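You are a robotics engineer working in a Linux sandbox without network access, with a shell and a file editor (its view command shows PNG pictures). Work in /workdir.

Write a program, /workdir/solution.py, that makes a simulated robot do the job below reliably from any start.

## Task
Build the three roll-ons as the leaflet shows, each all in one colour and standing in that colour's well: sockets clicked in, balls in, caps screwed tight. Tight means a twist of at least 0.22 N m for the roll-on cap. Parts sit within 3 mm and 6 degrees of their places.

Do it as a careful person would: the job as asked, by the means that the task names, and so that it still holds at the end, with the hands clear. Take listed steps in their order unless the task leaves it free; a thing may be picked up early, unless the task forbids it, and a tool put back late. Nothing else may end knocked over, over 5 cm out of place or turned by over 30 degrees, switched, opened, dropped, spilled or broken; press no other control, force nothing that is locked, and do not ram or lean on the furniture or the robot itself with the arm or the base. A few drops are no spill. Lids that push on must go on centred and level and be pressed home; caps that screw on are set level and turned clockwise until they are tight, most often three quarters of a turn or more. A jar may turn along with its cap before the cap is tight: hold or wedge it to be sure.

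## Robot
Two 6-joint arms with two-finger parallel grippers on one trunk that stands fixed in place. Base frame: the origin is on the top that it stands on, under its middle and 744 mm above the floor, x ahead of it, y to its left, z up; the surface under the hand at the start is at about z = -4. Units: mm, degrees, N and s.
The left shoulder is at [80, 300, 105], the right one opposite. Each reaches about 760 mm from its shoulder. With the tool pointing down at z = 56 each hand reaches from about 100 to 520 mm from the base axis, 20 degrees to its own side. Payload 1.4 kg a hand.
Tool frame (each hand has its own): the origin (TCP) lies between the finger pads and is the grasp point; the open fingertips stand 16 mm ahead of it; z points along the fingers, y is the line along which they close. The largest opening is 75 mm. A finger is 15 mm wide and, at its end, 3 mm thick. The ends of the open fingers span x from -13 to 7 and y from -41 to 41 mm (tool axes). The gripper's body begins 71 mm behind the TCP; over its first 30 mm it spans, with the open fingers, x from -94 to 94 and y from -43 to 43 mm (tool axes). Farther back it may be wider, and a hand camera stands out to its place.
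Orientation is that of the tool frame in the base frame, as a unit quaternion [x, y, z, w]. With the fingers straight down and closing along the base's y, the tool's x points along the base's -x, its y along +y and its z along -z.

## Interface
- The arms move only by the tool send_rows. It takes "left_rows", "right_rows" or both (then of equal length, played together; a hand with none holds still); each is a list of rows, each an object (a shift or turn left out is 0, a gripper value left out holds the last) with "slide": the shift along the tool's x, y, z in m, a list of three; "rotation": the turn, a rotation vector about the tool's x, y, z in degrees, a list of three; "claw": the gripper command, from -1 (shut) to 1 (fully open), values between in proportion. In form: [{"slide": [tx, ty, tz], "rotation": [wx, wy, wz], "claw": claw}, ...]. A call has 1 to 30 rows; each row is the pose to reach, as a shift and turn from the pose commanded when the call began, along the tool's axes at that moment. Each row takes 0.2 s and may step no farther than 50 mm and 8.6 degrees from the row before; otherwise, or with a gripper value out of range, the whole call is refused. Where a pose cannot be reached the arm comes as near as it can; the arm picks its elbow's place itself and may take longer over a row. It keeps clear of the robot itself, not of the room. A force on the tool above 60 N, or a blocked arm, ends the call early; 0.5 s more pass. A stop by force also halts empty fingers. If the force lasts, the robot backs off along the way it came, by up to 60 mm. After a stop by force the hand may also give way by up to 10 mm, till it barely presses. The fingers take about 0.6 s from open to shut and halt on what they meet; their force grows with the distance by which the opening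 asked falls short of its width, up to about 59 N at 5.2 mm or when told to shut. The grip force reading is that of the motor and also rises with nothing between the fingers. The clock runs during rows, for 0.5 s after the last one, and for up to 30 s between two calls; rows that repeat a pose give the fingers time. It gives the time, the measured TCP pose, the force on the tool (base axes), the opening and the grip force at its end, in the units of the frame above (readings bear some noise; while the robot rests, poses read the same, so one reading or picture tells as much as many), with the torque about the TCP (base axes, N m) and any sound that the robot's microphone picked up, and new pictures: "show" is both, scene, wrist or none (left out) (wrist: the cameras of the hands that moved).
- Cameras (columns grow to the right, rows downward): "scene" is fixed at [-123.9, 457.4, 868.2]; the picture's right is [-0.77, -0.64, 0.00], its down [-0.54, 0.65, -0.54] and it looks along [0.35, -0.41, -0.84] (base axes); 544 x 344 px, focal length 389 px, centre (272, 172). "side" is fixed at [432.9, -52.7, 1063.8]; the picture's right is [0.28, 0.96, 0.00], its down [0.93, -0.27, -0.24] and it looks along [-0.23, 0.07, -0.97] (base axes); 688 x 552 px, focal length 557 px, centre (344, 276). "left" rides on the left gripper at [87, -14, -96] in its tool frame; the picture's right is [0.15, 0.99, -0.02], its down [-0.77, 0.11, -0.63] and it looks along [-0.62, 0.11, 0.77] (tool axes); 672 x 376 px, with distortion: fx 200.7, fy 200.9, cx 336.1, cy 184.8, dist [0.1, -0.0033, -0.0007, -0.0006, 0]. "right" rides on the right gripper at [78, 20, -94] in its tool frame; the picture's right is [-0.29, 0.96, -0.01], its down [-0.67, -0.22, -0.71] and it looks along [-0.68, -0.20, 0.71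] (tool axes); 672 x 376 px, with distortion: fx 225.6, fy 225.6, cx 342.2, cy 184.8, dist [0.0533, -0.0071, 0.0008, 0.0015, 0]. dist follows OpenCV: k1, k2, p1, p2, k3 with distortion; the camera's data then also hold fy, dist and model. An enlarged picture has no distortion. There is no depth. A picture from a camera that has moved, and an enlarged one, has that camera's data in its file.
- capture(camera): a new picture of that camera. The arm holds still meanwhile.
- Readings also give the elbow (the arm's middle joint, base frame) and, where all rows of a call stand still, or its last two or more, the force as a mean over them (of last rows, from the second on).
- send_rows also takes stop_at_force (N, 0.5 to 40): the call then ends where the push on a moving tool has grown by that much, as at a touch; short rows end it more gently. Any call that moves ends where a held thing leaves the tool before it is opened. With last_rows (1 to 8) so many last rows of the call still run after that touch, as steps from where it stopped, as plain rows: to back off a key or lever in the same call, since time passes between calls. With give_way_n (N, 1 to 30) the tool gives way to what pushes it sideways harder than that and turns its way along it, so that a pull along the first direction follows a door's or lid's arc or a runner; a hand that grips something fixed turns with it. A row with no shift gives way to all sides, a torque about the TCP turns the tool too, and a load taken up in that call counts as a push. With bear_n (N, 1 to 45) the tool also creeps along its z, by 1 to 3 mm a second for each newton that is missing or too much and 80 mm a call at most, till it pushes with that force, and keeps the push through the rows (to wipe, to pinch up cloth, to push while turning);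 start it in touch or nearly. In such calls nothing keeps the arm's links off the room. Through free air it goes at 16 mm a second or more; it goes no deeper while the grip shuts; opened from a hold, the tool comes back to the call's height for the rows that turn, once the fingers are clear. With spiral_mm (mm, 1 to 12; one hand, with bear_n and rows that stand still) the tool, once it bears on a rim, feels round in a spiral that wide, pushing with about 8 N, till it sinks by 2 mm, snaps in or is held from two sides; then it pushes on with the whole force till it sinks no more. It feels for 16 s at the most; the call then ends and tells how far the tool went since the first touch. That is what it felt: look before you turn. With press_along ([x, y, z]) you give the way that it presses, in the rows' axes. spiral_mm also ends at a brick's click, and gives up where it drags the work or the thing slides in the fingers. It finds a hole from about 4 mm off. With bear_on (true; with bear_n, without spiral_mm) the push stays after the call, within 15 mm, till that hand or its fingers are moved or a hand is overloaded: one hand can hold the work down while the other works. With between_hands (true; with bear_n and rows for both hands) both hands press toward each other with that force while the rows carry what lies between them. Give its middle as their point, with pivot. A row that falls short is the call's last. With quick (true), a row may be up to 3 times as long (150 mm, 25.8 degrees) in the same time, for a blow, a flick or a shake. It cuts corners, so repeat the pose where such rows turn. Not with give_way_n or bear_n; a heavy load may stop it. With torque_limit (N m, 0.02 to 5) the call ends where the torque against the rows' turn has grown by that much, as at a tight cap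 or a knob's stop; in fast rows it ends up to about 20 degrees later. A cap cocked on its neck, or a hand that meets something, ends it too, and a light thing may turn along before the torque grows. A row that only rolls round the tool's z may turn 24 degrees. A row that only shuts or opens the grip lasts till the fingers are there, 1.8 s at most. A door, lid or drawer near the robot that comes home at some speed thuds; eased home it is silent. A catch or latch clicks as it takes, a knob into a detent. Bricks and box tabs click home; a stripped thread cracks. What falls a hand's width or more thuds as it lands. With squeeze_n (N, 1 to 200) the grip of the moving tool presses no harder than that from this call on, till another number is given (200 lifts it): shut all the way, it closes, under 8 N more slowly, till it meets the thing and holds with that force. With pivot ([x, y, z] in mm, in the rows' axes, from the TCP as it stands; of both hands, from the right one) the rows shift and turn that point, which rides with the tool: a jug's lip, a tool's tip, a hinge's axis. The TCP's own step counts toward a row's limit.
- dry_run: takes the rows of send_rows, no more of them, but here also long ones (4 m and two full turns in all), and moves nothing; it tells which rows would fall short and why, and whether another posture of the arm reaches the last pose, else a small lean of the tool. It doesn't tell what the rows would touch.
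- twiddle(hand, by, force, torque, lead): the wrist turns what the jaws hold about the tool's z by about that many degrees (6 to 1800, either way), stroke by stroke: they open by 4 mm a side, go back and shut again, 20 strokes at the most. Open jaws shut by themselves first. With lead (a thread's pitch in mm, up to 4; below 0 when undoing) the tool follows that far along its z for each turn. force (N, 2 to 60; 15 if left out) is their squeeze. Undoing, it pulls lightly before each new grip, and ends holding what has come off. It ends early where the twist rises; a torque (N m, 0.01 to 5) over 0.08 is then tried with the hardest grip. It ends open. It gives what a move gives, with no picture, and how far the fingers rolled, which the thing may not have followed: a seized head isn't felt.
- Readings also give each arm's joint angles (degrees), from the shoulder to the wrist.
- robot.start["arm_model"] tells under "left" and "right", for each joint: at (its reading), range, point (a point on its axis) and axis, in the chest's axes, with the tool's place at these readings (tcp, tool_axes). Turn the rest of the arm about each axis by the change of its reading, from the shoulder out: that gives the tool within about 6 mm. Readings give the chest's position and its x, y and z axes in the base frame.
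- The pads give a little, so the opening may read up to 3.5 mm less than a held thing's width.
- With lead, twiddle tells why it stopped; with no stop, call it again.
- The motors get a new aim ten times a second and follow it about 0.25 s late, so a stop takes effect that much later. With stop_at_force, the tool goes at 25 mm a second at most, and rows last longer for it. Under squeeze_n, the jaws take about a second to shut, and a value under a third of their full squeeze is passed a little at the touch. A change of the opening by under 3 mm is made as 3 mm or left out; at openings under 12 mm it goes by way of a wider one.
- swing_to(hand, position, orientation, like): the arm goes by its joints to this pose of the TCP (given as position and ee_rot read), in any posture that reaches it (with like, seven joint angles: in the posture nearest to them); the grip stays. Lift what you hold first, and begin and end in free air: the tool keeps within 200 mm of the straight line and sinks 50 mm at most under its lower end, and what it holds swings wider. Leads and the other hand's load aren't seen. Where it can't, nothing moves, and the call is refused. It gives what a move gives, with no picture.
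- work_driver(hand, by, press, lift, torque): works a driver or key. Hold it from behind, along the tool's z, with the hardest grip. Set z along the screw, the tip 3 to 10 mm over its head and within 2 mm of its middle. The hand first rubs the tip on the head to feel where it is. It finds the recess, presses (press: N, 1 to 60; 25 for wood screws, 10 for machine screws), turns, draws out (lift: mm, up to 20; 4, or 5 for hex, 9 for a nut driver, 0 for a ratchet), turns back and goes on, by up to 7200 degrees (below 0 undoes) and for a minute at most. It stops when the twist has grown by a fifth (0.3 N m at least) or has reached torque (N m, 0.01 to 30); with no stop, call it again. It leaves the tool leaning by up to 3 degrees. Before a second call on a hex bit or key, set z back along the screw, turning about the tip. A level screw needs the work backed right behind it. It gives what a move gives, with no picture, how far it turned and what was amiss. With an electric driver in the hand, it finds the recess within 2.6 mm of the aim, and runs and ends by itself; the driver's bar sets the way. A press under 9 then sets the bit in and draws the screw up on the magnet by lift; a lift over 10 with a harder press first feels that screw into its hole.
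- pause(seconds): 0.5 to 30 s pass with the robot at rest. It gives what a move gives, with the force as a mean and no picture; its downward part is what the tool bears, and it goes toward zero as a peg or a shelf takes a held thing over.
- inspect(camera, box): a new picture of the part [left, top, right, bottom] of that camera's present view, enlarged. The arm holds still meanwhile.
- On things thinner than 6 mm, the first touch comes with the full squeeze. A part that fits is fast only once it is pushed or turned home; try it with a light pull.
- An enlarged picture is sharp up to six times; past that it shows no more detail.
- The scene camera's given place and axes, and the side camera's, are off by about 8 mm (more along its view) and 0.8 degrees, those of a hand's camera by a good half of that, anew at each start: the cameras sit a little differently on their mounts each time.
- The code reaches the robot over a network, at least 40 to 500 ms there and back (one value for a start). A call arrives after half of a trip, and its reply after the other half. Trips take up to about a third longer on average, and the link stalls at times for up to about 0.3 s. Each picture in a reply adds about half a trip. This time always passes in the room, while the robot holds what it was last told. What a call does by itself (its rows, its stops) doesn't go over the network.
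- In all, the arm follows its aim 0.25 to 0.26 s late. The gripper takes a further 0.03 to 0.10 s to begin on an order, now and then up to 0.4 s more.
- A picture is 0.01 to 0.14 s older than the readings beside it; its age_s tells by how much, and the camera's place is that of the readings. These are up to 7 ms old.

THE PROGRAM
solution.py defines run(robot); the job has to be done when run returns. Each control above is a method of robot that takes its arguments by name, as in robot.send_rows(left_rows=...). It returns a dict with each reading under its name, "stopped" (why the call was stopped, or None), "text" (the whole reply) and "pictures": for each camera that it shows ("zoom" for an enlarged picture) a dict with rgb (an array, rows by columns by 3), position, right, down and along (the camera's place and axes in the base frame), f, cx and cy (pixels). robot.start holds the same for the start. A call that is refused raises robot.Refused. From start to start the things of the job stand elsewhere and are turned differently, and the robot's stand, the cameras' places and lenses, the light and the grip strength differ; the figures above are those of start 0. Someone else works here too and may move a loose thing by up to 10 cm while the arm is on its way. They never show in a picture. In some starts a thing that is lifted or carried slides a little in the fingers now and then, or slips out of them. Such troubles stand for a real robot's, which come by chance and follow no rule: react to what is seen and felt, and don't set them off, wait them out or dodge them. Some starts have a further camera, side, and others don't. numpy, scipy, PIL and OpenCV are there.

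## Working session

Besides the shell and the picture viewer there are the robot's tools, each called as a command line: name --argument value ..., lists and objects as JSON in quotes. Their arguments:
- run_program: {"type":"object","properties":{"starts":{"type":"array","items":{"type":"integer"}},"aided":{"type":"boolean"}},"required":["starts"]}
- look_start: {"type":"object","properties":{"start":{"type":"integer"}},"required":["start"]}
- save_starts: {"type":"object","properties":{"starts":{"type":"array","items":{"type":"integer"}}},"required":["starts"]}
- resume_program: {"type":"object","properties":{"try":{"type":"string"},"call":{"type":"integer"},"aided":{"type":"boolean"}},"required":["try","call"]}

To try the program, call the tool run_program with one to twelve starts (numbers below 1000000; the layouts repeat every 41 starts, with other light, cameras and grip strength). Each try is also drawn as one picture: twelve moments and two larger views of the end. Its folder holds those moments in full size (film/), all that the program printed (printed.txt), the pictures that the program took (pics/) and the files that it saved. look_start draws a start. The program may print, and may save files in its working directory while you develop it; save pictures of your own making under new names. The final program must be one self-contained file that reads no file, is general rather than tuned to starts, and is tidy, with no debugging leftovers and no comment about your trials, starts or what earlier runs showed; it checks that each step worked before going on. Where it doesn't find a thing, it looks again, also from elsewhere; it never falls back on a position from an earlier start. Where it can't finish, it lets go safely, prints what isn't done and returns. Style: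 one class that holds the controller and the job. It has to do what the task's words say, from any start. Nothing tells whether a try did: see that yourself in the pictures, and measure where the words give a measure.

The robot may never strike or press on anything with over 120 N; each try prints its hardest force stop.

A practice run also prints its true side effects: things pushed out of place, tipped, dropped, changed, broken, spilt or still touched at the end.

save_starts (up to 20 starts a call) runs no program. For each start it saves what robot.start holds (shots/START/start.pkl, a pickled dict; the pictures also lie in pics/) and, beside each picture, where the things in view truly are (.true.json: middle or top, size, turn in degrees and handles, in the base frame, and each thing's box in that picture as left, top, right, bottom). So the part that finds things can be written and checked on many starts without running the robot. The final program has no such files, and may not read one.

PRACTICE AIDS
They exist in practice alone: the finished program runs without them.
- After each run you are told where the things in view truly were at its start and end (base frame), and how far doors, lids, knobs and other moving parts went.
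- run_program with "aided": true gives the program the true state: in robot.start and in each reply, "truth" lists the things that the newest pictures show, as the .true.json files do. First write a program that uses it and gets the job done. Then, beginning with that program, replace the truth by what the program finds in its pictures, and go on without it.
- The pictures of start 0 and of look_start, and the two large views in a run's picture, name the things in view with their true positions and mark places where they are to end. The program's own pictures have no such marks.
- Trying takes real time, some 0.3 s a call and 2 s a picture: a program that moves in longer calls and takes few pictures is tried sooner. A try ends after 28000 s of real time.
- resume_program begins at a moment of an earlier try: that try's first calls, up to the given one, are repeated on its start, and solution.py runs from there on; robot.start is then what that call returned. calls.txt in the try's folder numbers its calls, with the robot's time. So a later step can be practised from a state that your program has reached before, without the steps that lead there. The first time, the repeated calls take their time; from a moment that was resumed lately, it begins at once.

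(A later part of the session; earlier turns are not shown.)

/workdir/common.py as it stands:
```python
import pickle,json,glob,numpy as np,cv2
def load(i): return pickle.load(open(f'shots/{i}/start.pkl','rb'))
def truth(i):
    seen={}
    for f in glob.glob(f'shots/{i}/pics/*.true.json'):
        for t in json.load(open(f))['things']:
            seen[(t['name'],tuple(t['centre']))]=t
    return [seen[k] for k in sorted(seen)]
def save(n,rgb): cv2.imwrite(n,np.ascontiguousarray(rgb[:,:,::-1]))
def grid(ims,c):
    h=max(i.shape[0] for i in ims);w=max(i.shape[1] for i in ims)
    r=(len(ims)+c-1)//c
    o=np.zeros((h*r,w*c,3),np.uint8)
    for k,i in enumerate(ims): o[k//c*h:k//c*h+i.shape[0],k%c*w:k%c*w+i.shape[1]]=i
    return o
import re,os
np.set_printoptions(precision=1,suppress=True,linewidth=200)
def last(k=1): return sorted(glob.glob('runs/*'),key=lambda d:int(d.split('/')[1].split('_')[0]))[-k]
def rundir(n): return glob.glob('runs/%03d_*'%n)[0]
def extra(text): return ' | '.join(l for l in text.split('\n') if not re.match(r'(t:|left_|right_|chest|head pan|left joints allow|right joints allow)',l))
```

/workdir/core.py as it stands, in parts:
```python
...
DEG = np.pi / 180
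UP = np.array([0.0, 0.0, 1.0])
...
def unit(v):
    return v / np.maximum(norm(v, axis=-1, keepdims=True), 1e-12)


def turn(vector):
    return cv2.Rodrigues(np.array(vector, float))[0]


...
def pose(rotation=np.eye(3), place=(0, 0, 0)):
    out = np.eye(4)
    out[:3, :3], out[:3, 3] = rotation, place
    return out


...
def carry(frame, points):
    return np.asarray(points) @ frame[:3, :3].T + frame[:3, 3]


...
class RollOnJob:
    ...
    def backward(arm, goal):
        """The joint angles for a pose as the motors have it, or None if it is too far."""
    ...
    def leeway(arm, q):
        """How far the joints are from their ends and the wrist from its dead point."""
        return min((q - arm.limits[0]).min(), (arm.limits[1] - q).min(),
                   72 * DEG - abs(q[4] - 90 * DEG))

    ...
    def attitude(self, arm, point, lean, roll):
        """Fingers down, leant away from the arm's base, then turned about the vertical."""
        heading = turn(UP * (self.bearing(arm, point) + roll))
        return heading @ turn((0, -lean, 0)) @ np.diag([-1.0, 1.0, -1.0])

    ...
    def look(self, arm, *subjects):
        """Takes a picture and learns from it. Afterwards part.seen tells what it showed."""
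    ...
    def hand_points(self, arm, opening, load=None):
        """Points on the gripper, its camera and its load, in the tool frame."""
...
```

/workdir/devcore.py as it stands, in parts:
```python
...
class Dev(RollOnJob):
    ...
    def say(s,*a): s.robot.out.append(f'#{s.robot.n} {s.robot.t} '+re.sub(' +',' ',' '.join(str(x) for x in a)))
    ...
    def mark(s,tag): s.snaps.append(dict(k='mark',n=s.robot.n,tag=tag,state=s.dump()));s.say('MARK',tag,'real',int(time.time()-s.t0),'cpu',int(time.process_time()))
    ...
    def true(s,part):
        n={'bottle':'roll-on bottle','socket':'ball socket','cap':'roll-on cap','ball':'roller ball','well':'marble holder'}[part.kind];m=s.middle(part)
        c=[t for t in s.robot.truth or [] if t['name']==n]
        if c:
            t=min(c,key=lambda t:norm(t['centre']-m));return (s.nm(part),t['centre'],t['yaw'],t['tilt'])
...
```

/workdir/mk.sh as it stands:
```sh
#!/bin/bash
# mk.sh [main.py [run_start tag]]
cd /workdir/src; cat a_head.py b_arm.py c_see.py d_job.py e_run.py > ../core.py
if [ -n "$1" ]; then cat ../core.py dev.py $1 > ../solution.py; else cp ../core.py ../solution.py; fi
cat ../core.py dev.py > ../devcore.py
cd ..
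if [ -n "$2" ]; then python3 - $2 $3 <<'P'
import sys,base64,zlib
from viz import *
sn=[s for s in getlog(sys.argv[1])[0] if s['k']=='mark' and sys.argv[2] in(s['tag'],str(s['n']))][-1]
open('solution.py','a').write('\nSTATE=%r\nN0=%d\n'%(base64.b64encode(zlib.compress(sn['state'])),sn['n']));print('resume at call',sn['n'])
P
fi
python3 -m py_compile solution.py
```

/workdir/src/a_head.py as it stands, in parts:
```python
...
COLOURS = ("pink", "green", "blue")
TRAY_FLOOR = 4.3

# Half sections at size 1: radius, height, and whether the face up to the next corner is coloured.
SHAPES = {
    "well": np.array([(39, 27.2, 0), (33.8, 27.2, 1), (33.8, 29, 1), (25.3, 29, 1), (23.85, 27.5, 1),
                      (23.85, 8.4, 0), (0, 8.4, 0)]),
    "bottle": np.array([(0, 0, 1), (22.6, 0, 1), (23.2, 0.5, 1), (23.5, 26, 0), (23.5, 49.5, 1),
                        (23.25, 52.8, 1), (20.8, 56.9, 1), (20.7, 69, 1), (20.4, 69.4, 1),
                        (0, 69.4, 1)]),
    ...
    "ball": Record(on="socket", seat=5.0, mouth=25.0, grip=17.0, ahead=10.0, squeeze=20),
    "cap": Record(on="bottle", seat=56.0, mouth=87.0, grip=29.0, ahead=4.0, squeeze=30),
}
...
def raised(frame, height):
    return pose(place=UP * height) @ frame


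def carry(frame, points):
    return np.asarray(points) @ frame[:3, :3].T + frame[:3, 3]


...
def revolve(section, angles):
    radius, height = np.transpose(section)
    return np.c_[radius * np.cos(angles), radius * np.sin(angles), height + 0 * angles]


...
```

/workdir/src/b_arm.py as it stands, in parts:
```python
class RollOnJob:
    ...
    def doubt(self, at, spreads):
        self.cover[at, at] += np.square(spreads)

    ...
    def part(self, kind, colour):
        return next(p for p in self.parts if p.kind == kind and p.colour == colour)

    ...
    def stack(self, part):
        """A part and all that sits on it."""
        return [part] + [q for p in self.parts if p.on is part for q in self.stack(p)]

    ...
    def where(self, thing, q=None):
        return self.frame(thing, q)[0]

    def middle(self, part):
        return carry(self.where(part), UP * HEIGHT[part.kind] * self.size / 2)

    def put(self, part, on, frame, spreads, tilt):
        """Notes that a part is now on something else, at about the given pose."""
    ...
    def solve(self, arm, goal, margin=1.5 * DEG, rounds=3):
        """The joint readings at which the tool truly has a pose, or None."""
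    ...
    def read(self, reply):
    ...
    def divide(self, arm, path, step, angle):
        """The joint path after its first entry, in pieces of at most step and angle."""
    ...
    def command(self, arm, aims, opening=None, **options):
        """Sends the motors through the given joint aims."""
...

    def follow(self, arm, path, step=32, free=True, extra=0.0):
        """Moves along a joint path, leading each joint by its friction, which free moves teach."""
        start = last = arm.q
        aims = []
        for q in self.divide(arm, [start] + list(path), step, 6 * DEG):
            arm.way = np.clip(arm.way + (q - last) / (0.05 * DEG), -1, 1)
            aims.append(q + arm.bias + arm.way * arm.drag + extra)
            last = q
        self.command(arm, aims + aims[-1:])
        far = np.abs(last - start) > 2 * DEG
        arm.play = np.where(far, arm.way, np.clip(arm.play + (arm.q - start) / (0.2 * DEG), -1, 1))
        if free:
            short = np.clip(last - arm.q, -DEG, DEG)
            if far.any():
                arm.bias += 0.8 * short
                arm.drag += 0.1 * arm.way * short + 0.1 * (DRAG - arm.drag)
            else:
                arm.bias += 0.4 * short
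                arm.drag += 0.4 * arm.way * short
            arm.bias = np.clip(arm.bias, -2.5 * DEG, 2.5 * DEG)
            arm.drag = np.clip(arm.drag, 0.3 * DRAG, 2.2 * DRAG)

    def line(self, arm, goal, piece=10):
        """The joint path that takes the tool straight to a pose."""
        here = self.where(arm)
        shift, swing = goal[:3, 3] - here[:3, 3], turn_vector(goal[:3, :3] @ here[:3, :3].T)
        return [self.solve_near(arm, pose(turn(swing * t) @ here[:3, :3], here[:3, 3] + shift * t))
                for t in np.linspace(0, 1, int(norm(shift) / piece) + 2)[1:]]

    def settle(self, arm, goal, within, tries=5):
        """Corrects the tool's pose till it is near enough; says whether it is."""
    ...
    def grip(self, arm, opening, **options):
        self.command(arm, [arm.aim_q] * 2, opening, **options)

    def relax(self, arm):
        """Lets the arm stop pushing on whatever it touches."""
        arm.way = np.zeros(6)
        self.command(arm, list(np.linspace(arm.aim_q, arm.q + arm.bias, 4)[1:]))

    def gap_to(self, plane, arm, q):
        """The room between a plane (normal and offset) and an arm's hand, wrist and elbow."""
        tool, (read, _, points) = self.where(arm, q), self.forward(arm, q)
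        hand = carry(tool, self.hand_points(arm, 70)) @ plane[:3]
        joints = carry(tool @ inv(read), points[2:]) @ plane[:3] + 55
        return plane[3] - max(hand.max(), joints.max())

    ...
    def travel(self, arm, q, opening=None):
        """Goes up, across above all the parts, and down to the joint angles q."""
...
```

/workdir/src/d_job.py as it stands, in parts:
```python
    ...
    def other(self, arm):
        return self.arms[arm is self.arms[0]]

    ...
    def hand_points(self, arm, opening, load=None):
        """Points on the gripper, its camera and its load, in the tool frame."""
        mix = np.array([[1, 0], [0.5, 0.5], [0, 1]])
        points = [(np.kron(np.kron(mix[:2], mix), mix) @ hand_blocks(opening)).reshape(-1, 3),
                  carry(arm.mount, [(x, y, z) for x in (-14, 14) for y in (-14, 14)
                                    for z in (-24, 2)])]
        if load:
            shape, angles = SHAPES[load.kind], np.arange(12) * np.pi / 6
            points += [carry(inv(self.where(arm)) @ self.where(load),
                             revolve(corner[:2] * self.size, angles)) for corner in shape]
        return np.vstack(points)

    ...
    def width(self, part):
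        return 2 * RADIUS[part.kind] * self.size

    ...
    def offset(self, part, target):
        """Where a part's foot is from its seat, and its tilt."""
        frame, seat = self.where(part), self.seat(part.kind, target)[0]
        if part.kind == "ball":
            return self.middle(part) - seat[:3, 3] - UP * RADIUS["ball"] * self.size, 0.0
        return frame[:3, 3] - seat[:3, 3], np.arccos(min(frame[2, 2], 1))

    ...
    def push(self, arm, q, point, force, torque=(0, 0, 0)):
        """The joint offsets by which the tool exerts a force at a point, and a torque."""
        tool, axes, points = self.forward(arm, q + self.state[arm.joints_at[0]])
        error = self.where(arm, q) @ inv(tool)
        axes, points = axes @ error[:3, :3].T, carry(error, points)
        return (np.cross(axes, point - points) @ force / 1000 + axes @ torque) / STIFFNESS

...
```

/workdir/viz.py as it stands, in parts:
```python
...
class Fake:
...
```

```bash
cd /workdir && cat $(ls -d runs/* | tail -1)/out.txt | cut -c1-220
```

```text
#135 244.9 (np.float64(28.20824665137897), np.float64(-0.5235987755982988))
#138 250.6 look l f217 pwe gwe bwe pbo gbo bbo gca | [ 0.8 -0.3 -0.4] s0.998 0.3s
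#140 253.5 look l f795 bwe bbo | [ 0.7 0.1 -0.1] s0.998 0.2s
#153 273.0 0 25 d [-0.2 0.8 -0.4 0.1 0.3 0.6] W [ 2.2 -2.2 0.9 2.5 3.5 3. ] sd [0.7 1.7] w [ -3.2 3. -1.8 -74.7 -83.3 -8.5] ([333.0, 59.0, 42.0], -130.0, 1)
#161 284.7 0 0 d [ 0.3 -0.8 0.6 -0.3 0.1 -0.5] W [-2.3 1.9 0. 0. -1.3 -2.2] sd [0.4 1.3] w [ -3.4 2.2 -1.9 -52. -78.4 -11.1] ([331.0, 57.0, 42.0], -106.0, 0)
#169 296.6 0 25 d [-0.2 0.8 -0.4 0.3 0.1 0.7] W [ 2.2 -2.1 1.1 4.8 5.3 2.3] sd [0.3 3.3] w [ -3.8 3.5 -2. -85.4 -91.8 -8.8] ([332.0, 59.0, 42.0], -130.0, 0)
#177 308.3 0 0 d [ 0.3 -0.5 0.2 0. -0. -0.3] W [-2.4 1.9 0. -2.3 -0.8 -2.3] sd [0.5 1.8] w [ 0.2 -1.6 -0.2 33.1 11.1 -0.1] ([331.0, 56.0, 42.0], -106.0, 0)
#186 321.5 15 25 d [-0. -2.8 -2.3 2.4 2.3 1.2] W [ 1.4 -1.8 13.3 25.5 7.7 7.3] sd [0.5 1.5] w [ -6.4 5.1 11.2 -129.9 -155.6 -10.2] ([330.0, 58.0, 42.0], -130.0, 0)
#194 333.3 15 0 d [ 0.4 -4. -1.8 3.1 1.4 -0.8] W [ -2.2 2.3 12.5 -13.3 -5.7 -6. ] sd [0.4 2.1] w [ -1.1 -0.5 13.4 5.3 -24.8 -13.8] ([330.0, 56.0, 42.0], -107.0, 0)
#202 345.0 15 25 d [-0.1 -2.7 -2.3 2.4 2.2 1. ] W [ 0.5 -1.2 12. 22.7 -2.7 7.8] sd [0.4 2.2] w [ -6. 5.4 11.2 -135.8 -148.8 -12. ] ([330.0, 58.0, 42.0], -130.0, 0)
#210 356.8 15 0 d [ 0.4 -4.3 -1.4 2.7 1.3 -0.9] W [ -2.8 1.8 12.9 -0.7 -11.5 -4.7] sd [0.5 1.4] w [ -4.6 3.3 11.6 -81.1 -109.6 -21.5] ([330.0, 56.0, 42.0], -107.0, 0)
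#219 369.8 30 25 d [-0.1 -5.8 -4.6 4.7 5.1 1.5] W [ -0.7 -0.8 26.1 17.5 -31.7 9. ] sd [0.5 2.1] w [ -4.9 4. 25.1 -99.9 -135.2 -1.5] ([330.0, 58.0, 42.0], -130.0, 0)
#227 381.7 30 0 d [ 0.4 -7.1 -3.7 5.8 2.8 -0.9] W [ -2.6 2.2 26.3 -17.5 -27. -6.5] sd [0.3 2.1] w [ -0.7 -0.5 26.2 4. -28.3 -15.9] ([330.0, 56.0, 42.0], -107.0, 0)
#235 393.3 30 25 d [-0.2 -6. -4.5 4.6 4.8 1.1] W [ -1.1 -0.4 24.3 39.7 -15.8 9. ] sd [0.5 3.1] w [ -5.6 5.2 25. -129.2 -150.7 -10. ] ([330.0, 58.0, 42.0], -130.0, 0)
#243 405.1 30 0 d [ 0.3 -7.2 -3.5 5.6 2.7 -0.9] W [ -2.8 2. 26.1 -8.3 -30.3 -7.3] sd [0.4 2.4] w [ -2.3 1.4 25.3 -39.3 -65.6 -17.9] ([330.0, 56.0, 42.0], -107.0, 0)
#252 418.3 45 25 d [-0.1 -9. -6.5 6.6 7.5 1.4] W [ 0.9 -2.5 38.9 52.2 20.2 12.7] sd [0.4 3.1] w [ -5.4 4.5 37.6 -115.5 -165.3 -7.1] ([330.0, 58.0, 42.0], -130.0, 0)
#260 429.9 45 0 d [ 0.3 -10.6 -5.2 8.4 4.2 -0.9] W [ -3.4 3.3 37.7 -22.7 -34.2 -10.2] sd [0.4 3. ] w [ -4.6 4.1 37.4 -100.9 -136.3 -23.9] ([330.0, 56.0, 42.0], -107.0, 0)
#268 441.7 45 25 d [-0.1 -8.8 -6.6 6.7 7.5 1.4] W [ 0.1 -1.1 38.7 8.2 -18.8 10. ] sd [0.4 3.1] w [ -4.2 3.4 38. -88.5 -136.8 -3.1] ([330.0, 58.0, 42.0], -130.0, 0)
#276 453.4 45 0 d [ 0.3 -10.3 -5.6 8.9 4.2 -0.8] W [ -3.7 4. 36.4 -35.3 -41.8 -7.7] sd [0.2 1.1] w [ -1. 0.3 39. -14.5 -51.4 -17. ] ([330.0, 56.0, 42.0], -107.0, 0)
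#278 457.4 MARK end real 297 cpu 2
```

```bash
cd /workdir && export OMP_NUM_THREADS=1 && cat > t6.py <<'E'
from viz import *
j=Dev(Fake(load(5)))
a=j.arms[0]
print(a.limits/DEG);print(a.points);print(a.axes);print(a.tool)
rows=[]
for i in range(40):
    T=truth(i);h=[t for t in T if t['name']=='marble holder'][0]
    c=np.array(h['centre']);y=h['yaw']*DEG
    s=max(h['size'])/240
    W=[c[:2]+k*80.9*s*np.array([np.cos(y),np.sin(y)]) for k in(-1,0,1)]
    r=sorted(int(min(norm(w-(60,300)),norm(w-(60,-300)))) for w in W)
    rows.append((r[::-1],i))
print(sorted(rows))
for z in (45,80,105,130):
    out=[]
    for r in range(350,620,25):
        for lean in range(0,80,2):
            p=np.array([60+r,300,z]);q=j.backward(a,pose(j.attitude(a,p,lean*DEG,0),p))
            if q is not None and j.leeway(a,q)>2*DEG: out.append((r,lean,int(q[2]/DEG),int(q[3]/DEG)));break
    print(z,out)
E
python3 t6.py
```

```text
[[-148.  -88.    2.  -88.    2. -118.]
 [ 173.  118.  175.   88.  178.  118.]]
[[ 60.  300.2  64.1]
 [ 80.  300.2 105. ]
 [170.3 300.2 353.1]
 [422.  300.2 369.6]
 [461.5 300.2 295.6]
 [422.  300.2 260.3]]
[[ 0.  0. -1.]
 [ 0.  1.  0.]
 [ 0.  1. -0.]
 [ 0.  1.  0.]
 [ 1. -0. -0.]
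 [ 0. -0.  1.]]
[[ -1.   -0.   -0.  378. ]
 [ -0.    1.    0.  300.2]
 [  0.    0.   -1.  129.3]
 [  0.    0.    0.    1. ]]
[([323, 322, 315], 7), ([336, 259, 184], 29), ([362, 326, 305], 30), ([376, 357, 353], 26), ([386, 364, 334], 8), ([391, 383, 365], 17), ([395, 363, 348], 5), ([396, 372, 362], 14), ([399, 377, 355], 16), ([399, 391, 390], 9), ([404, 344, 293], 23), ([406, 372, 350], 12), ([410, 370, 355], 36), ([413, 405, 326], 10), ([414, 347, 289], 15), ([415, 351, 295], 18), ([417, 404, 351], 27), ([418, 383, 376], 6), ([419, 384, 361], 1), ([419, 389, 346], 39), ([420, 394, 357], 32), ([424, 358, 295], 38), ([425, 380, 306], 24), ([426, 380, 347], 25), ([432, 363, 296], 13), ([437, 428, 426], 37), ([438, 415, 372], 3), ([440, 367, 297], 35), ([444, 398, 365], 2), ([445, 376, 308], 21), ([447, 442, 432], 11), ([449, 391, 339], 4), ([451, 411, 330], 31), ([451, 439, 438], 22), ([453, 421, 410], 34), ([458, 394, 335], 20), ([458, 396, 316], 0), ([469, 401, 338], 33), ([493, 415, 337], 19), ([521, 453, 383], 28)]
45 [(350, 0, 86, 64), (375, 0, 77, 67), (400, 0, 67, 71), (425, 0, 54, 77), (450, 0, 35, 85), (475, 6, 34, 80), (500, 12, 34, 74), (525, 18, 36, 67), (550, 24, 38, 60), (575, 30, 40, 52), (600, 34, 32, 51)]
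80 [(350, 0, 80, 71), (375, 0, 70, 75), (400, 0, 59, 79), (425, 2, 49, 81), (450, 6, 43, 81), (475, 10, 36, 80), (500, 16, 37, 73), (525, 22, 39, 66), (550, 26, 32, 65), (575, 32, 35, 56), (600, 38, 38, 47)]
105 [(350, 0, 74, 77), (375, 0, 64, 81), (400, 2, 56, 82), (425, 4, 46, 84), (450, 8, 39, 84), (475, 14, 40, 77), (500, 18, 33, 76), (525, 24, 36, 68), (550, 30, 39, 60), (575, 34, 33, 58), (600, 40, 36, 49)]
130 [(350, 0, 68, 83), (375, 2, 61, 84), (400, 4, 52, 85), (425, 8, 47, 84), (450, 12, 41, 82), (475, 16, 34, 81), (500, 22, 37, 73), (525, 28, 40, 65), (550, 32, 35, 62), (575, 38, 39, 53), (600, 42, 33, 51)]
```

```bash
cd /workdir && export OMP_NUM_THREADS=1 && cat > t6.py <<'E'
from viz import *
j=Dev(Fake(load(5)))
A,B=j.arms
def fr(x,y,z,h,t=0):
    u=turn(UP*h*DEG)@np.array([0,np.cos(t*DEG),np.sin(t*DEG)]);yy=unit(np.cross(u,-UP));return pose(np.c_[np.cross(yy,u),yy,u],(x,y,z))
res=[]
for lean in (0,16):
 res=[]
 for x in (200,230,260,290,320):
  for y in (-90,-45,0,45):
   for z in (240,280,320):
    for h in (-20,-10,0,10,20):
     for t in (0,20):
        F=fr(x,y,z,h,t)
        qs=[j.backward(B,F@pose(turn(UP*b*DEG),UP*d)) for b in(-90,-45,0,45,90) for d in(16,-35)]
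        if any(q is None for q in qs): continue
        lw=lambda a,q:min(j.leeway(a,np.r_[q[:5],0])/DEG,(160-q[2]/DEG))
        mb=min(lw(B,q) for q in qs)
        best=(-99,)
        for r in range(0,360,30):
            loc=pose(turn(UP*r*DEG)@turn((0,-lean*DEG,0))@np.diag([-1.,1,-1]),UP*96)
            q=j.backward(A,F@loc)
            if q is not None and abs(q[5])<105*DEG: best=max(best,(lw(A,q),r,tuple((q/DEG).round().astype(int).tolist())))
        if best[0]>-99: res.append((round(min(mb,best[0]),1),x,y,z,h,t,round(mb),best[1:],(np.min(qs,0)/DEG).round().tolist(),(np.max(qs,0)/DEG).round().tolist()))
 for r in sorted(res)[::-1][:8]: print(*r)
 print()
E
python3 t6.py
```

```text
3.6 200 0 320 0 0 10 (90, (22, -60, 145, 6, 22, -90)) [28.0, -51.0, 128.0, -20.0, 28.0, -90.0] [57.0, -24.0, 144.0, 1.0, 57.0, 90.0]
3.6 200 0 280 0 0 7 (90, (22, -64, 154, -1, 22, -90)) [28.0, -52.0, 137.0, -30.0, 28.0, -90.0] [57.0, -22.0, 153.0, -7.0, 57.0, 90.0]
1.1 200 -45 320 -10 0 10 (90, (29, -44, 142, -8, 19, -90)) [18.0, -64.0, 132.0, -13.0, 28.0, -90.0] [58.0, -37.0, 145.0, 12.0, 68.0, 90.0]
1.1 200 -45 280 -10 0 6 (90, (29, -44, 151, -17, 19, -90)) [18.0, -68.0, 141.0, -22.0, 28.0, -90.0] [58.0, -37.0, 154.0, 6.0, 68.0, 90.0]
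-1.2 230 0 320 0 0 7 (90, (17, -52, 144, -2, 17, -90)) [25.0, -44.0, 125.0, -22.0, 25.0, -90.0] [50.0, -18.0, 142.0, -3.0, 50.0, 90.0]
-1.2 230 0 280 0 0 7 (90, (17, -54, 153, -9, 17, -90)) [25.0, -45.0, 134.0, -32.0, 25.0, -90.0] [50.0, -16.0, 151.0, -12.0, 50.0, 90.0]
-1.4 200 0 320 10 0 -1 (150, (32, -60, 135, 15, 42, -30)) [27.0, -44.0, 125.0, -22.0, 17.0, -90.0] [50.0, -18.0, 142.0, -4.0, 40.0, 90.0]
-1.4 200 0 280 10 0 -1 (180, (24, -60, 144, 6, 34, 0)) [27.0, -44.0, 133.0, -32.0, 17.0, -90.0] [50.0, -15.0, 151.0, -12.0, 40.0, 90.0]

10.3 200 -45 320 -10 0 10 (270, (24, -34, 138, -15, 30, 90)) [18.0, -64.0, 132.0, -13.0, 28.0, -90.0] [58.0, -37.0, 145.0, 12.0, 68.0, 90.0]
10.2 200 0 320 0 0 10 (270, (13, -50, 143, -3, 29, 90)) [28.0, -51.0, 128.0, -20.0, 28.0, -90.0] [57.0, -24.0, 144.0, 1.0, 57.0, 90.0]
7.4 230 -45 320 -10 0 7 (270, (21, -26, 135, -19, 27, 90)) [15.0, -58.0, 130.0, -17.0, 25.0, -90.0] [49.0, -31.0, 144.0, 6.0, 59.0, 90.0]
7.1 200 0 280 0 0 7 (300, (13, -50, 147, 9, 28, 104)) [28.0, -52.0, 137.0, -30.0, 28.0, -90.0] [57.0, -22.0, 153.0, -7.0, 57.0, 90.0]
6.7 230 0 320 0 0 7 (270, (11, -42, 141, -10, 27, 90)) [25.0, -44.0, 125.0, -22.0, 25.0, -90.0] [50.0, -18.0, 142.0, -3.0, 50.0, 90.0]
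6.7 230 0 280 0 0 7 (270, (11, -42, 150, -19, 27, 90)) [25.0, -45.0, 134.0, -32.0, 25.0, -90.0] [50.0, -16.0, 151.0, -12.0, 50.0, 90.0]
6.0 230 -45 280 -10 0 6 (270, (21, -25, 143, -29, 27, 90)) [15.0, -61.0, 140.0, -27.0, 25.0, -90.0] [49.0, -29.0, 154.0, -1.0, 59.0, 90.0]
5.8 200 -45 280 -10 0 6 (270, (24, -32, 147, -25, 30, 90)) [18.0, -68.0, 141.0, -22.0, 28.0, -90.0] [58.0, -37.0, 154.0, 6.0, 68.0, 90.0]
```

```bash
cd /workdir && export OMP_NUM_THREADS=1 && cat > t6.py <<'E'
from viz import *
j=Dev(Fake(load(5)))
A,B=j.arms
def fr(x,y,z,h,t=0):
    u=turn(UP*h*DEG)@np.array([0,np.cos(t*DEG),np.sin(t*DEG)]);yy=unit(np.cross(u,UP));return pose(np.c_[np.cross(yy,u),yy,u],(x,y,z))
res=[]
lw=lambda a,q:min(j.leeway(a,np.r_[q[:5],0])/DEG,(160-q[2]/DEG),q[1]/DEG+50)
for x in (320,360,400):
  for y in (-80,-40,0):
   for z in (200,240):
    for h in (20,35,50):
     for t in (0,15,30,45):
        F=fr(x,y,z,h,t)
        qs=[j.backward(A,F@pose(turn(UP*r*DEG)@turn((0,-lean*DEG,0))@np.diag([-1.,1,-1]),UP*70)) for r in(-100,-50,0,50,100) for lean in(0,32)]
        if any(q is None for q in qs): continue
        ma=min(lw(A,q) for q in qs)
        best=(-99,)
        for r in range(0,360,15):
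            T=F@pose(turn(UP*r*DEG)@turn((0,-50*DEG,0)))
            q=[j.backward(B,T@pose(place=-UP*d)) for d in (0,55)]
            if q[0] is not None and q[1] is not None and abs(q[0][5])<105*DEG: best=max(best,(min(lw(B,k) for k in q),r,(np.array(q)/DEG).round().astype(int).tolist()))
        if best[0]>-99: res.append((round(min(ma,best[0]),1),x,y,z,h,t,round(ma),best[1:],(np.min(qs,0)/DEG).round().astype(int).tolist(),(np.max(qs,0)/DEG).round().astype(int).tolist()))
for x in (320,360,400):
  for r in [r for r in sorted(res)[::-1] if r[1]==x][:5]: print(*r)
E
python3 t6.py
```

```text
8.8 320 -80 240 20 15 9 (330, [[11, -8, 115, 44, 33, 90], [1, -6, 105, 67, 29, 72]]) [34, -26, 116, -65, 27, -130] [54, -11, 151, 28, 106, 96]
4.1 320 -80 200 20 15 4 (330, [[11, -6, 123, 35, 33, 90], [1, -5, 114, 58, 29, 72]]) [34, -23, 124, -79, 27, -130] [54, -7, 156, 19, 106, 96]
3.9 320 -40 240 20 15 4 (330, [[19, -7, 116, 33, 37, 102], [10, -8, 109, 52, 32, 87]]) [26, -33, 115, -65, 22, -144] [47, -13, 155, 44, 100, 94]
2.9 320 -80 240 35 15 7 (315, [[10, -2, 112, 43, 23, 71], [0, 3, 101, 73, 21, 45]]) [44, -24, 123, -60, 49, -107] [68, -20, 153, 9, 134, 108]
2.0 320 -40 240 35 15 2 (330, [[18, 7, 99, 58, 30, 75], [10, 11, 88, 80, 28, 58]]) [37, -33, 127, -55, 42, -112] [64, -28, 158, 15, 130, 106]
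6.0 360 -80 240 20 15 6 (330, [[10, 2, 106, 46, 32, 88], [1, 3, 97, 67, 29, 71]]) [29, -19, 107, -68, 24, -137] [47, -2, 145, 35, 99, 93]
6.0 360 -80 200 20 15 6 (330, [[10, 3, 114, 37, 32, 88], [1, 3, 106, 58, 29, 71]]) [29, -17, 115, -81, 24, -137] [47, 1, 149, 26, 99, 93]
4.2 360 -40 240 35 15 6 (315, [[16, 7, 105, 32, 26, 82], [7, 8, 97, 56, 22, 64]]) [31, -27, 123, -60, 37, -116] [55, -19, 154, 16, 121, 102]
2.9 360 -80 240 35 15 11 (315, [[9, 8, 102, 46, 23, 68], [0, 12, 91, 75, 21, 45]]) [38, -19, 119, -63, 43, -110] [60, -13, 149, 9, 126, 104]
2.9 360 -80 200 35 15 6 (315, [[9, 9, 110, 37, 23, 68], [0, 13, 100, 66, 21, 45]]) [38, -17, 128, -76, 43, -110] [60, -5, 154, -1, 126, 104]
7.3 400 0 240 35 15 8 (330, [[20, 27, 73, 61, 30, 79], [13, 30, 62, 81, 29, 65]]) [19, -28, 118, -64, 27, -129] [40, -13, 152, 28, 108, 96]
6.0 400 -40 200 35 15 7 (330, [[15, 27, 82, 61, 29, 68], [8, 30, 70, 82, 28, 54]]) [27, -18, 126, -77, 33, -120] [47, -4, 153, 8, 114, 99]
4.0 400 -40 240 35 15 12 (315, [[14, 16, 94, 37, 25, 79], [6, 17, 85, 60, 22, 62]]) [27, -21, 118, -64, 33, -120] [47, -11, 148, 17, 114, 99]
4.0 400 -80 240 20 15 4 (330, [[9, 11, 96, 49, 32, 86], [1, 12, 87, 69, 29, 71]]) [26, -12, 96, -70, 22, -144] [41, 7, 138, 42, 94, 92]
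4.0 400 -80 200 20 15 4 (330, [[9, 12, 104, 40, 32, 86], [1, 12, 96, 60, 29, 71]]) [26, -10, 105, -81, 22, -144] [41, 9, 143, 33, 94, 92]
```

```bash
cd /workdir && export OMP_NUM_THREADS=1 && cat > t6.py <<'E'
from viz import *
from scipy.spatial.distance import cdist
j=Dev(Fake(load(5)))
A,B=j.arms
def fr(x,y,z,h,t=0):
    u=turn(UP*h*DEG)@np.array([0,np.cos(t*DEG),np.sin(t*DEG)]);yy=unit(np.cross(u,UP));return pose(np.c_[np.cross(yy,u),yy,u],(x,y,z))
lw=lambda a,q:min(j.leeway(a,np.r_[q[:5],0])/DEG,(160-q[2]/DEG),q[1]/DEG+50)
PA,PB=j.hand_points(A,66),j.hand_points(B,47)
for ob in (60,70,80,90):
 for flip in (1,-1):
  print('ob',ob,'cam toward A' if flip>0 else 'flare toward A',[round(min(cdist(carry(pose(turn(UP*r*DEG)@turn((0,-lean*DEG,0))@np.diag([-1.,1,-1]),UP*d),PA),carry(pose(turn((0,-flip*ob*DEG,0))),PB)).min() for r in range(0,360,10))) for d in (62,) for lean in (0,16,32)])
 res=[]
 for x in (280,320,360,400):
  for y in (-120,-80,-40,0):
   for z in (220,):
    for h in (30,40,50):
     for t in (0,15,30):
        F=fr(x,y,z,h,t)
        qs=[j.backward(A,F@pose(turn(UP*r*DEG)@turn((0,-lean*DEG,0))@np.diag([-1.,1,-1]),UP*70)) for r in(-100,-50,0,50,100) for lean in(0,16)]
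        if any(q is None for q in qs): continue
        ma=min(lw(A,q) for q in qs)
        best=(-99,)
        for r in range(0,360,15):
            T=F@pose(turn(UP*r*DEG)@turn((0,-ob*DEG,0)))
            q=[j.backward(B,T@pose(place=-UP*d)) for d in (0,55)]
            if q[0] is not None and q[1] is not None and abs(q[0][5])<105*DEG: best=max(best,(min(lw(B,k) for k in q),r,(np.array(q)/DEG).round().astype(int).tolist()))
        if best[0]>-99: res.append((round(min(ma,best[0]),1),x,y,z,h,t,round(ma),best[1:],(np.min(qs,0)/DEG).round().astype(int).tolist(),(np.max(qs,0)/DEG).round().astype(int).tolist()))
 for x in (280,320,360,400):
  for r in [r for r in sorted(res)[::-1] if r[1]==x][:1]: print(*r)
E
python3 t6.py
```

```text
ob 60 cam toward A [34, 33, 34]
ob 60 flare toward A [24, 24, 24]
13.0 280 -80 220 30 15 13 (330, [[15, -11, 116, 53, 40, 81], [5, -10, 106, 73, 37, 65]]) [48, -31, 130, -27, 73, -101] [72, -27, 147, 2, 107, 101]
14.5 320 -80 220 30 15 16 (330, [[13, -2, 108, 54, 39, 78], [4, -1, 98, 73, 37, 64]]) [41, -25, 127, -30, 65, -104] [62, -21, 144, 0, 98, 98]
16.3 360 -40 220 30 15 16 (330, [[18, 7, 99, 49, 41, 85], [11, 7, 91, 65, 39, 75]]) [28, -27, 127, -30, 52, -109] [48, -18, 144, 1, 85, 94]
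19.5 400 -40 220 30 15 22 (330, [[16, 16, 88, 53, 40, 83], [10, 16, 80, 69, 38, 73]]) [24, -20, 122, -34, 47, -112] [41, -10, 138, -1, 79, 92]
ob 70 cam toward A [36, 35, 23]
ob 70 flare toward A [17, 17, 17]
18.2 280 -120 220 30 15 18 (315, [[7, -27, 129, 41, 44, 82], [-5, -27, 120, 63, 37, 65]]) [54, -22, 125, -32, 78, -99] [74, -18, 142, -1, 111, 102]
19.8 320 -120 220 30 15 21 (315, [[6, -18, 123, 39, 43, 80], [-4, -19, 115, 58, 38, 66]]) [48, -17, 122, -33, 70, -102] [66, -14, 139, -3, 103, 100]
20.5 360 -80 220 30 15 21 (315, [[13, -9, 117, 30, 48, 88], [5, -12, 112, 45, 43, 79]]) [36, -19, 123, -33, 59, -106] [54, -13, 139, -2, 91, 96]
24.3 400 -80 220 30 15 26 (315, [[12, 0, 108, 31, 47, 86], [4, -4, 104, 45, 42, 78]]) [31, -13, 118, -35, 53, -109] [47, -6, 134, -3, 86, 94]
ob 80 cam toward A [31, 30, 5]
ob 80 flare toward A [10, 10, 10]
19.9 280 -80 220 30 30 24 (330, [[17, -18, 119, 50, 48, 94], [7, -18, 110, 68, 44, 81]]) [49, -26, 107, 3, 73, -101] [71, -16, 127, 29, 106, 101]
24.1 320 -80 220 30 30 29 (315, [[16, -21, 129, 24, 49, 103], [6, -26, 124, 42, 42, 92]]) [43, -21, 104, 1, 67, -106] [62, -11, 124, 28, 100, 96]
27.9 360 -40 220 30 30 29 (330, [[20, 1, 103, 45, 49, 97], [13, -1, 97, 59, 46, 89]]) [31, -21, 104, 2, 57, -114] [49, -11, 123, 32, 89, 90]
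31.2 400 -120 220 30 15 31 (315, [[8, -5, 109, 36, 54, 83], [1, -9, 104, 50, 50, 76]]) [37, -6, 113, -36, 59, -106] [52, -1, 129, -4, 91, 96]
ob 90 cam toward A [6, 13, 3]
ob 90 flare toward A [1, 1, 2]
24.2 280 -80 220 50 30 26 (315, [[17, -19, 121, 44, 47, 83], [7, -19, 112, 63, 42, 70]]) [68, -23, 103, 5, 105, -81] [83, -9, 122, 41, 136, 128]
29.4 320 -80 220 40 30 29 (315, [[17, -17, 121, 36, 53, 93], [8, -21, 115, 52, 48, 84]]) [50, -21, 104, 1, 82, -95] [69, -11, 123, 28, 115, 107]
30.2 360 -120 220 30 30 42 (315, [[9, -16, 120, 35, 54, 95], [0, -20, 114, 50, 49, 87]]) [43, -8, 93, -2, 66, -106] [59, 1, 114, 27, 98, 96]
36.2 400 -80 220 30 30 40 (315, [[15, -6, 113, 29, 58, 101], [9, -12, 110, 41, 54, 95]]) [33, -8, 93, -1, 58, -113] [48, 1, 114, 29, 89, 90]
```

```bash
cd /workdir && python3 - <<'E'
import re
p='src/b_arm.py';s=open(p).read()
old=s[s.index("    def follow("):s.index("        far = np.abs(last - start)")]
new='''    def follow(self, arm, path, free=True, load=None, **options):
        """Moves along a joint path, leading each joint by its friction, which free moves teach.
        A load is a point and the force to exert there."""
        start = last = arm.q
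        aims = []
        for q in self.divide(arm, [start] + list(path), 32, 6 * DEG):
            arm.way = np.clip(arm.way + (q - last) / (0.05 * DEG), -1, 1)
            aims.append(q + arm.bias + arm.way * arm.drag + (self.push(arm, q, *load) if load else 0))
            last = q
        self.command(arm, aims + aims[-1:], **options)
'''
s=s.replace(old,new);open(p,'w').write(s)
p='src/a_head.py';s=open(p).read()
s=s.replace('seat=56.0','seat=57.0').replace("TRAY_FLOOR = 4.3\n","TRAY_FLOOR = 4.3\nPITCH, THREAD = 4.5, 8.0\n")
s=s.replace('''def carry(frame''','''def screwed(tool, frame, angle, lead):
    """A pose turned about a frame's z, and moved along it by lead for each turn."""
    return frame @ pose(turn(UP * angle), UP * lead * angle / (2 * np.pi)) @ inv(frame) @ tool


def carry(frame''')
open(p,'w').write(s)
p='src/d_job.py';s=open(p).read()
s=s.replace('''        if load:
            shape, angles = SHAPES[load.kind], np.arange(12) * np.pi / 6
            points += [carry(inv(self.where(arm)) @ self.where(load),
                             revolve(corner[:2] * self.size, angles)) for corner in shape]
''','''        for part in self.stack(load) if load else ():
            local = inv(self.where(arm)) @ self.where(part)
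            points += [carry(local, revolve(corner[:2] * self.size, np.arange(12) * np.pi / 6))
                       for corner in SHAPES[part.kind]]
''')
s+='''
    def twist(self, arm, frame, angle, lead, **options):
        """Screws the tool along a frame's z, by an angle or as far as it can. Gives the angle."""
        tool, path, done = self.where(arm), [], 0.0
        for step in np.linspace(0, angle, int(abs(angle) / (5 * DEG)) + 2)[1:]:
            q = self.solve(arm, screwed(tool, frame, step, lead))
            if q is None:
                break
            path, done = path + [q], step
        if path:
            self.follow(arm, path, **options)
        return done

    def meeting(self, arm, bottle):
        """Where to hold a roll-on by its cap, and the other tool's pose in the bottle's frame."""
        helper, side = self.other(arm), arm.side
        axis = turn(UP * side * 30 * DEG) @ (0, side * np.cos(18 * DEG), np.sin(18 * DEG))
        across = unit(np.cross(axis, UP))
        local = inv(self.where(bottle)) @ self.where(arm)
        spin = pose(turn(UP * (np.arctan2(local[0, 1], local[1, 1]) + 100 * DEG)))
        hold = pose(turn(UP * -side * 45 * DEG) @ turn((0, -70 * DEG, 0)), UP * 24 * self.size)
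        best = -np.inf, None
        for y in range(-160, 161, 20):
            frame = pose(np.c_[np.cross(across, axis), across, axis], (360, y, self.table + 235))
            goals = [(arm, screwed(frame @ spin @ local, frame, -angle * DEG, 0))
                     for angle in (25, 100, 175)]
            goals += [(helper, frame @ hold @ pose(place=-UP * back)) for back in (0, 55)]
            qs = [(hand, self.solve(hand, goal, rounds=1)) for hand, goal in goals]
            if all(q is not None for _, q in qs):
                merit = min(min(self.leeway(hand, q) / DEG, 160 - q[2] / DEG,
                                self.gap_to(hand.wall, hand, q) / 2) for hand, q in qs)
                if merit > best[0]:
                    best = merit, frame
        if best[1] is None:
            raise RuntimeError("the hands cannot meet")
        return best[1] @ spin, inv(spin) @ hold
'''
open(p,'w').write(s)
E
cat > src/m7.py <<'E'
def main(s):
    a,b=s.arms;cap,bot=s.part('cap','blue'),s.part('bottle','blue')
    s.relax(a);s.say('q',a.q/DEG)
    d=s.twist(a,s.where(bot),-90*DEG,PITCH,free=False,load=(s.middle(cap),-UP*12));s.say('turned',d/DEG,a.force)
    s.relax(a);f=s.where(bot)
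    s.put(cap,bot,s.where(cap),(1,1,1.5),1);s.put(bot,a,f,(1.5,1.5,1.5),2)
    s.follow(a,s.line(a,raised(s.where(a),30)));s.look(a,bot,cap);s.offset(cap,bot);s.say(s.true(cap),s.true(bot))
    F,hold=s.meeting(a,bot);s.say(F[:3,3])
    local=inv(s.where(bot))@s.where(a)
    for k in range(0,60,5):
        q=s.solve(a,screwed(F@local,F,-k*DEG,0))
        if q is not None: break
    s.travel(a,q);s.say(k,a.q/DEG);s.doubt(bot.at,(1.5,0.2,1.5,DEG,3*DEG,DEG));s.look(a,bot,cap)
    g=lambda back:s.where(bot)@hold@pose(place=-UP*back)
    s.travel(b,s.solve(b,g(60)),70);s.look(b,bot,cap);s.offset(cap,bot);s.mark('meet')
    s.settle(b,g(45),2,2);s.follow(b,s.line(b,g(0)));s.look(b,bot,cap);s.offset(cap,bot);s.settle(b,g(0),1,3)
    s.grip(b,0,squeeze_n=40);s.say('w',b.opening,b.force,a.force)
    s.put(bot,b,s.where(bot),(1,1,1),2);s.look(b,bot,cap);s.offset(cap,bot);s.mark('held')
    start=inv(s.where(cap))@s.where(a);tot=90
    for stroke in range(5):
        done=0
        while True:
            d=s.twist(a,s.where(bot),-(15 if tot>570 else 60)*DEG,PITCH,free=False);done+=d;tot-=d/DEG
            u=s.where(bot)[:3,2];c=s.middle(bot)
            t=[(h.torque+np.cross(s.where(h)[:3,3]-c,h.force)/1000)@u for h in (a,b)]
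            s.say('%d'%tot,'tq',np.array(t)*100,'F',a.force,b.force,'d6 %.1f'%((a.q-a.aim_q)[5]/DEG))
            if abs(d)<14*DEG or t[0]>1.3 or 'crack' in s.heard: break
        if t[0]>1.3 or 'crack' in s.heard: break
        s.state[cap.at[2]]+=done/(2*np.pi)*PITCH;s.doubt(cap.at[2],1.5)
        s.relax(a);s.grip(a,s.width(cap)+18);s.twist(a,s.where(bot),-done,0)
        s.doubt(bot.at,(1.5,0.2,1.5,DEG,3*DEG,DEG));s.look(a,bot,cap);s.offset(cap,bot)
        s.settle(a,s.where(cap)@start,1,3);s.grip(a,0,squeeze_n=40);s.say('w',a.opening);s.mark('r%d'%stroke)
    s.doubt(cap.at[2],2);s.look(b,bot,cap);s.offset(cap,bot)
E
./mk.sh m7.py 014_5 c_down
```

```text
resume at call 407
```

resume_program --try "014_start5" --call 407 --aided true

```text
start 5: the program ran to its end; ended at 721 s after 8 calls; force stops 0; side effects: rollons cap blue is still touched; picture: runs/019_start5/film.png
truly, at the start (base frame, mm): marble holder middle [341.0, -21.0, 13.0], turned 95.0 degrees; roll-on bottle middle [363.0, 214.0, 38.0], turned -3.0 degrees; roller ball middle [312.0, -259.0, 20.0], turned 29.0 degrees; roll-on bottle middle [449.0, -322.0, 38.0], turned -147.0 degrees; roller ball middle [327.0, -335.0, 20.0], turned -22.0 degrees; roll-on bottle middle [449.0, -381.0, 38.0], turned -178.0 degrees; roller ball middle [342.0, -411.0, 20.0], turned -71.0 degrees; ball socket middle [276.0, 207.0, 15.0], turned -83.0 degrees; roll-on cap middle [353.0, 364.0, 27.0], turned 103.0 degrees; ball socket middle [227.0, 366.0, 15.0], turned 126.0 degrees; roll-on cap middle [416.0, -220.0, 27.0], turned 14.0 degrees; ball socket middle [230.0, 300.0, 15.0], turned -88.0 degrees; roll-on cap middle [360.0, 291.0, 27.0], turned -96.0 degrees; parts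 tray middle [384.0, -324.0, 6.0], turned -79.0 degrees; parts tray middle [307.0, 293.0, 6.0], turned -83.0 degrees; roll-on set leaflet middle [641.0, -36.0, 131.0], turned -85.0 degrees
truly, at the end (base frame, mm): marble holder middle [341.0, -22.0, 13.0], turned 95.0 degrees; roll-on bottle middle [349.0, -103.0, 42.0], turned -13.0 degrees; roller ball middle [349.0, -103.0, 90.0], turned 56.0 degrees; roll-on bottle middle [342.0, -22.0, 42.0], turned -180.0 degrees; roller ball middle [341.0, -23.0, 96.0], turned 30.0 degrees; roll-on bottle middle [338.0, -51.0, 242.0], turned 24.0 degrees; ball socket middle [349.0, -103.0, 81.0], turned -114.0 degrees; roll-on cap middle [353.0, 364.0, 27.0], turned 103.0 degrees; ball socket middle [342.0, -22.0, 81.0], turned 39.0 degrees; roll-on cap middle [416.0, -220.0, 27.0], turned 14.0 degrees; roll-on cap middle [315.0, -7.0, 258.0], turned 26.0 degrees; parts tray middle [384.0, -324.0, 6.0], turned -79.0 degrees; roll-on set leaflet middle [641.0, -36.0, 131.0], turned -85.0 degrees; parts tray middle [307.0, 293.0, 6.0], turned -83.0 degrees
```

```bash
cd /workdir && cat $(ls -d runs/* | tail -1)/out.txt | cut -c1-220
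```

```text
#408 700.4 q [36.9 27.9 73.9 76.7 87.7 39.2]
#409 705.5 turned -90.0 [-2.7 4.3 4.2]
#412 708.7 look l f546 bwe bca(2) UNSEEN bbo | [-0.7 0.4 0.4] s0.994 0.2s
#412 708.7  off bca [ 2.8 -0.6 7.8] tilt 0.6
#412 708.7 ('bca', [336.0, 57.0, 124.0], -105.0, 1) ('bbo', [336.0, 57.0, 71.0], -112.0, 1)
#412 708.7 [360. -80. 234.7]
#414 720.4 0 [ 34. -21.1 129.1 -1.2 63.8 91.5]
#415 720.4 look l f522 pwe pbo pso wba gca bca(3) UNSEEN bbo | [-0.4 0. -0.5] s0.995 0.3s
#415 720.4 Traceback (most recent call last):
 File "solution.py", line 1292, in run
 try: main(job)
 ~~~~^^^^^
 File "solution.py", line 1311, in main
 s.travel(b,s.solve(b,g(60)),70);s.look(b,bot,cap);s.offset(cap,bot);s.mark('meet')
 ~~~~~~~~^^^^^^^^^^^^^^^^^^^^^^^
 File "solution.py", line 521, in travel
 out, back = self.climb(arm, arm.q, floor + more), self.climb(arm, q, floor + more)
 ~~~~~~~~~~^^^^^^^^^^^^^^^^^^^^^^^^^^
 File "solution.py", line 511, in climb
 path.append(self.solve_near(arm, raised(tool, height)))
 ~~~~~~~~~~~~~~~^^^^^^^^^^^^^^^^^^^^^^^^^^^
 File "solution.py", line 385, in solve_near
 raise RuntimeError("a pose is out of reach")
RuntimeError: a pose is out of reach

#415 720.4 MARK end real 52 cpu 1
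```

```bash
cd /workdir && export OMP_NUM_THREADS=1 && cat sh.py rp.py && python3 sh.py 019_5 412 415
```

```text
# sh.py run n n n ... : re-run those looks from their logged states and show overlays
from viz import *; import sys
want=list(map(int,sys.argv[2:]));ims=[]
for s in getlog(sys.argv[1])[0]:
    if s['k']=='look' and s['n'] in want:
        j=restore(s);v=relook(j,s);print(j.robot.out[-1]);rgb=np.uint8(255*(v.rgb/255.)**0.7)
        im=overlay(j,v,rgb,1.0 if len(want)>2 else 1.4);cv2.putText(im,str(s['n']),(5,20),0,0.7,(0,255,255),2);ims.append(im)
save('tmp/a.png',grid(ims,min(len(ims),2 if len(ims)<5 else 3)))
# rp.py run_start first last [i]: replay looks with call numbers in the range; i = each from its own logged state
from viz import *; import sys
snaps=[s for s in getlog(sys.argv[1])[0] if s['k']=='look' and int(sys.argv[2])<=s['n']<=int(sys.argv[3])]
j=restore(snaps[0]);ims=[]
for sn in snaps:
    if len(sys.argv)>4: j=restore(sn)
    v=relook(j,sn);print(j.robot.out[-1]);im=overlay(j,v,v.rgb,1.0 if len(snaps)>6 else 1.4);cv2.putText(im,str(sn['n']),(5,20),0,0.7,(0,255,255),2);ims.append(im)
save('tmp/a.png',grid(ims,3 if len(ims)>6 else min(2,len(ims))))
#412 0 look l f546 bwe bca(2) UNSEEN bbo | [-0.7 0.4 0.4] s0.994 0.3s
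#415 0 look l f522 pwe pbo pso wba gca bca(3) UNSEEN bbo | [-0.4 0. -0.5] s0.995 0.6s
```

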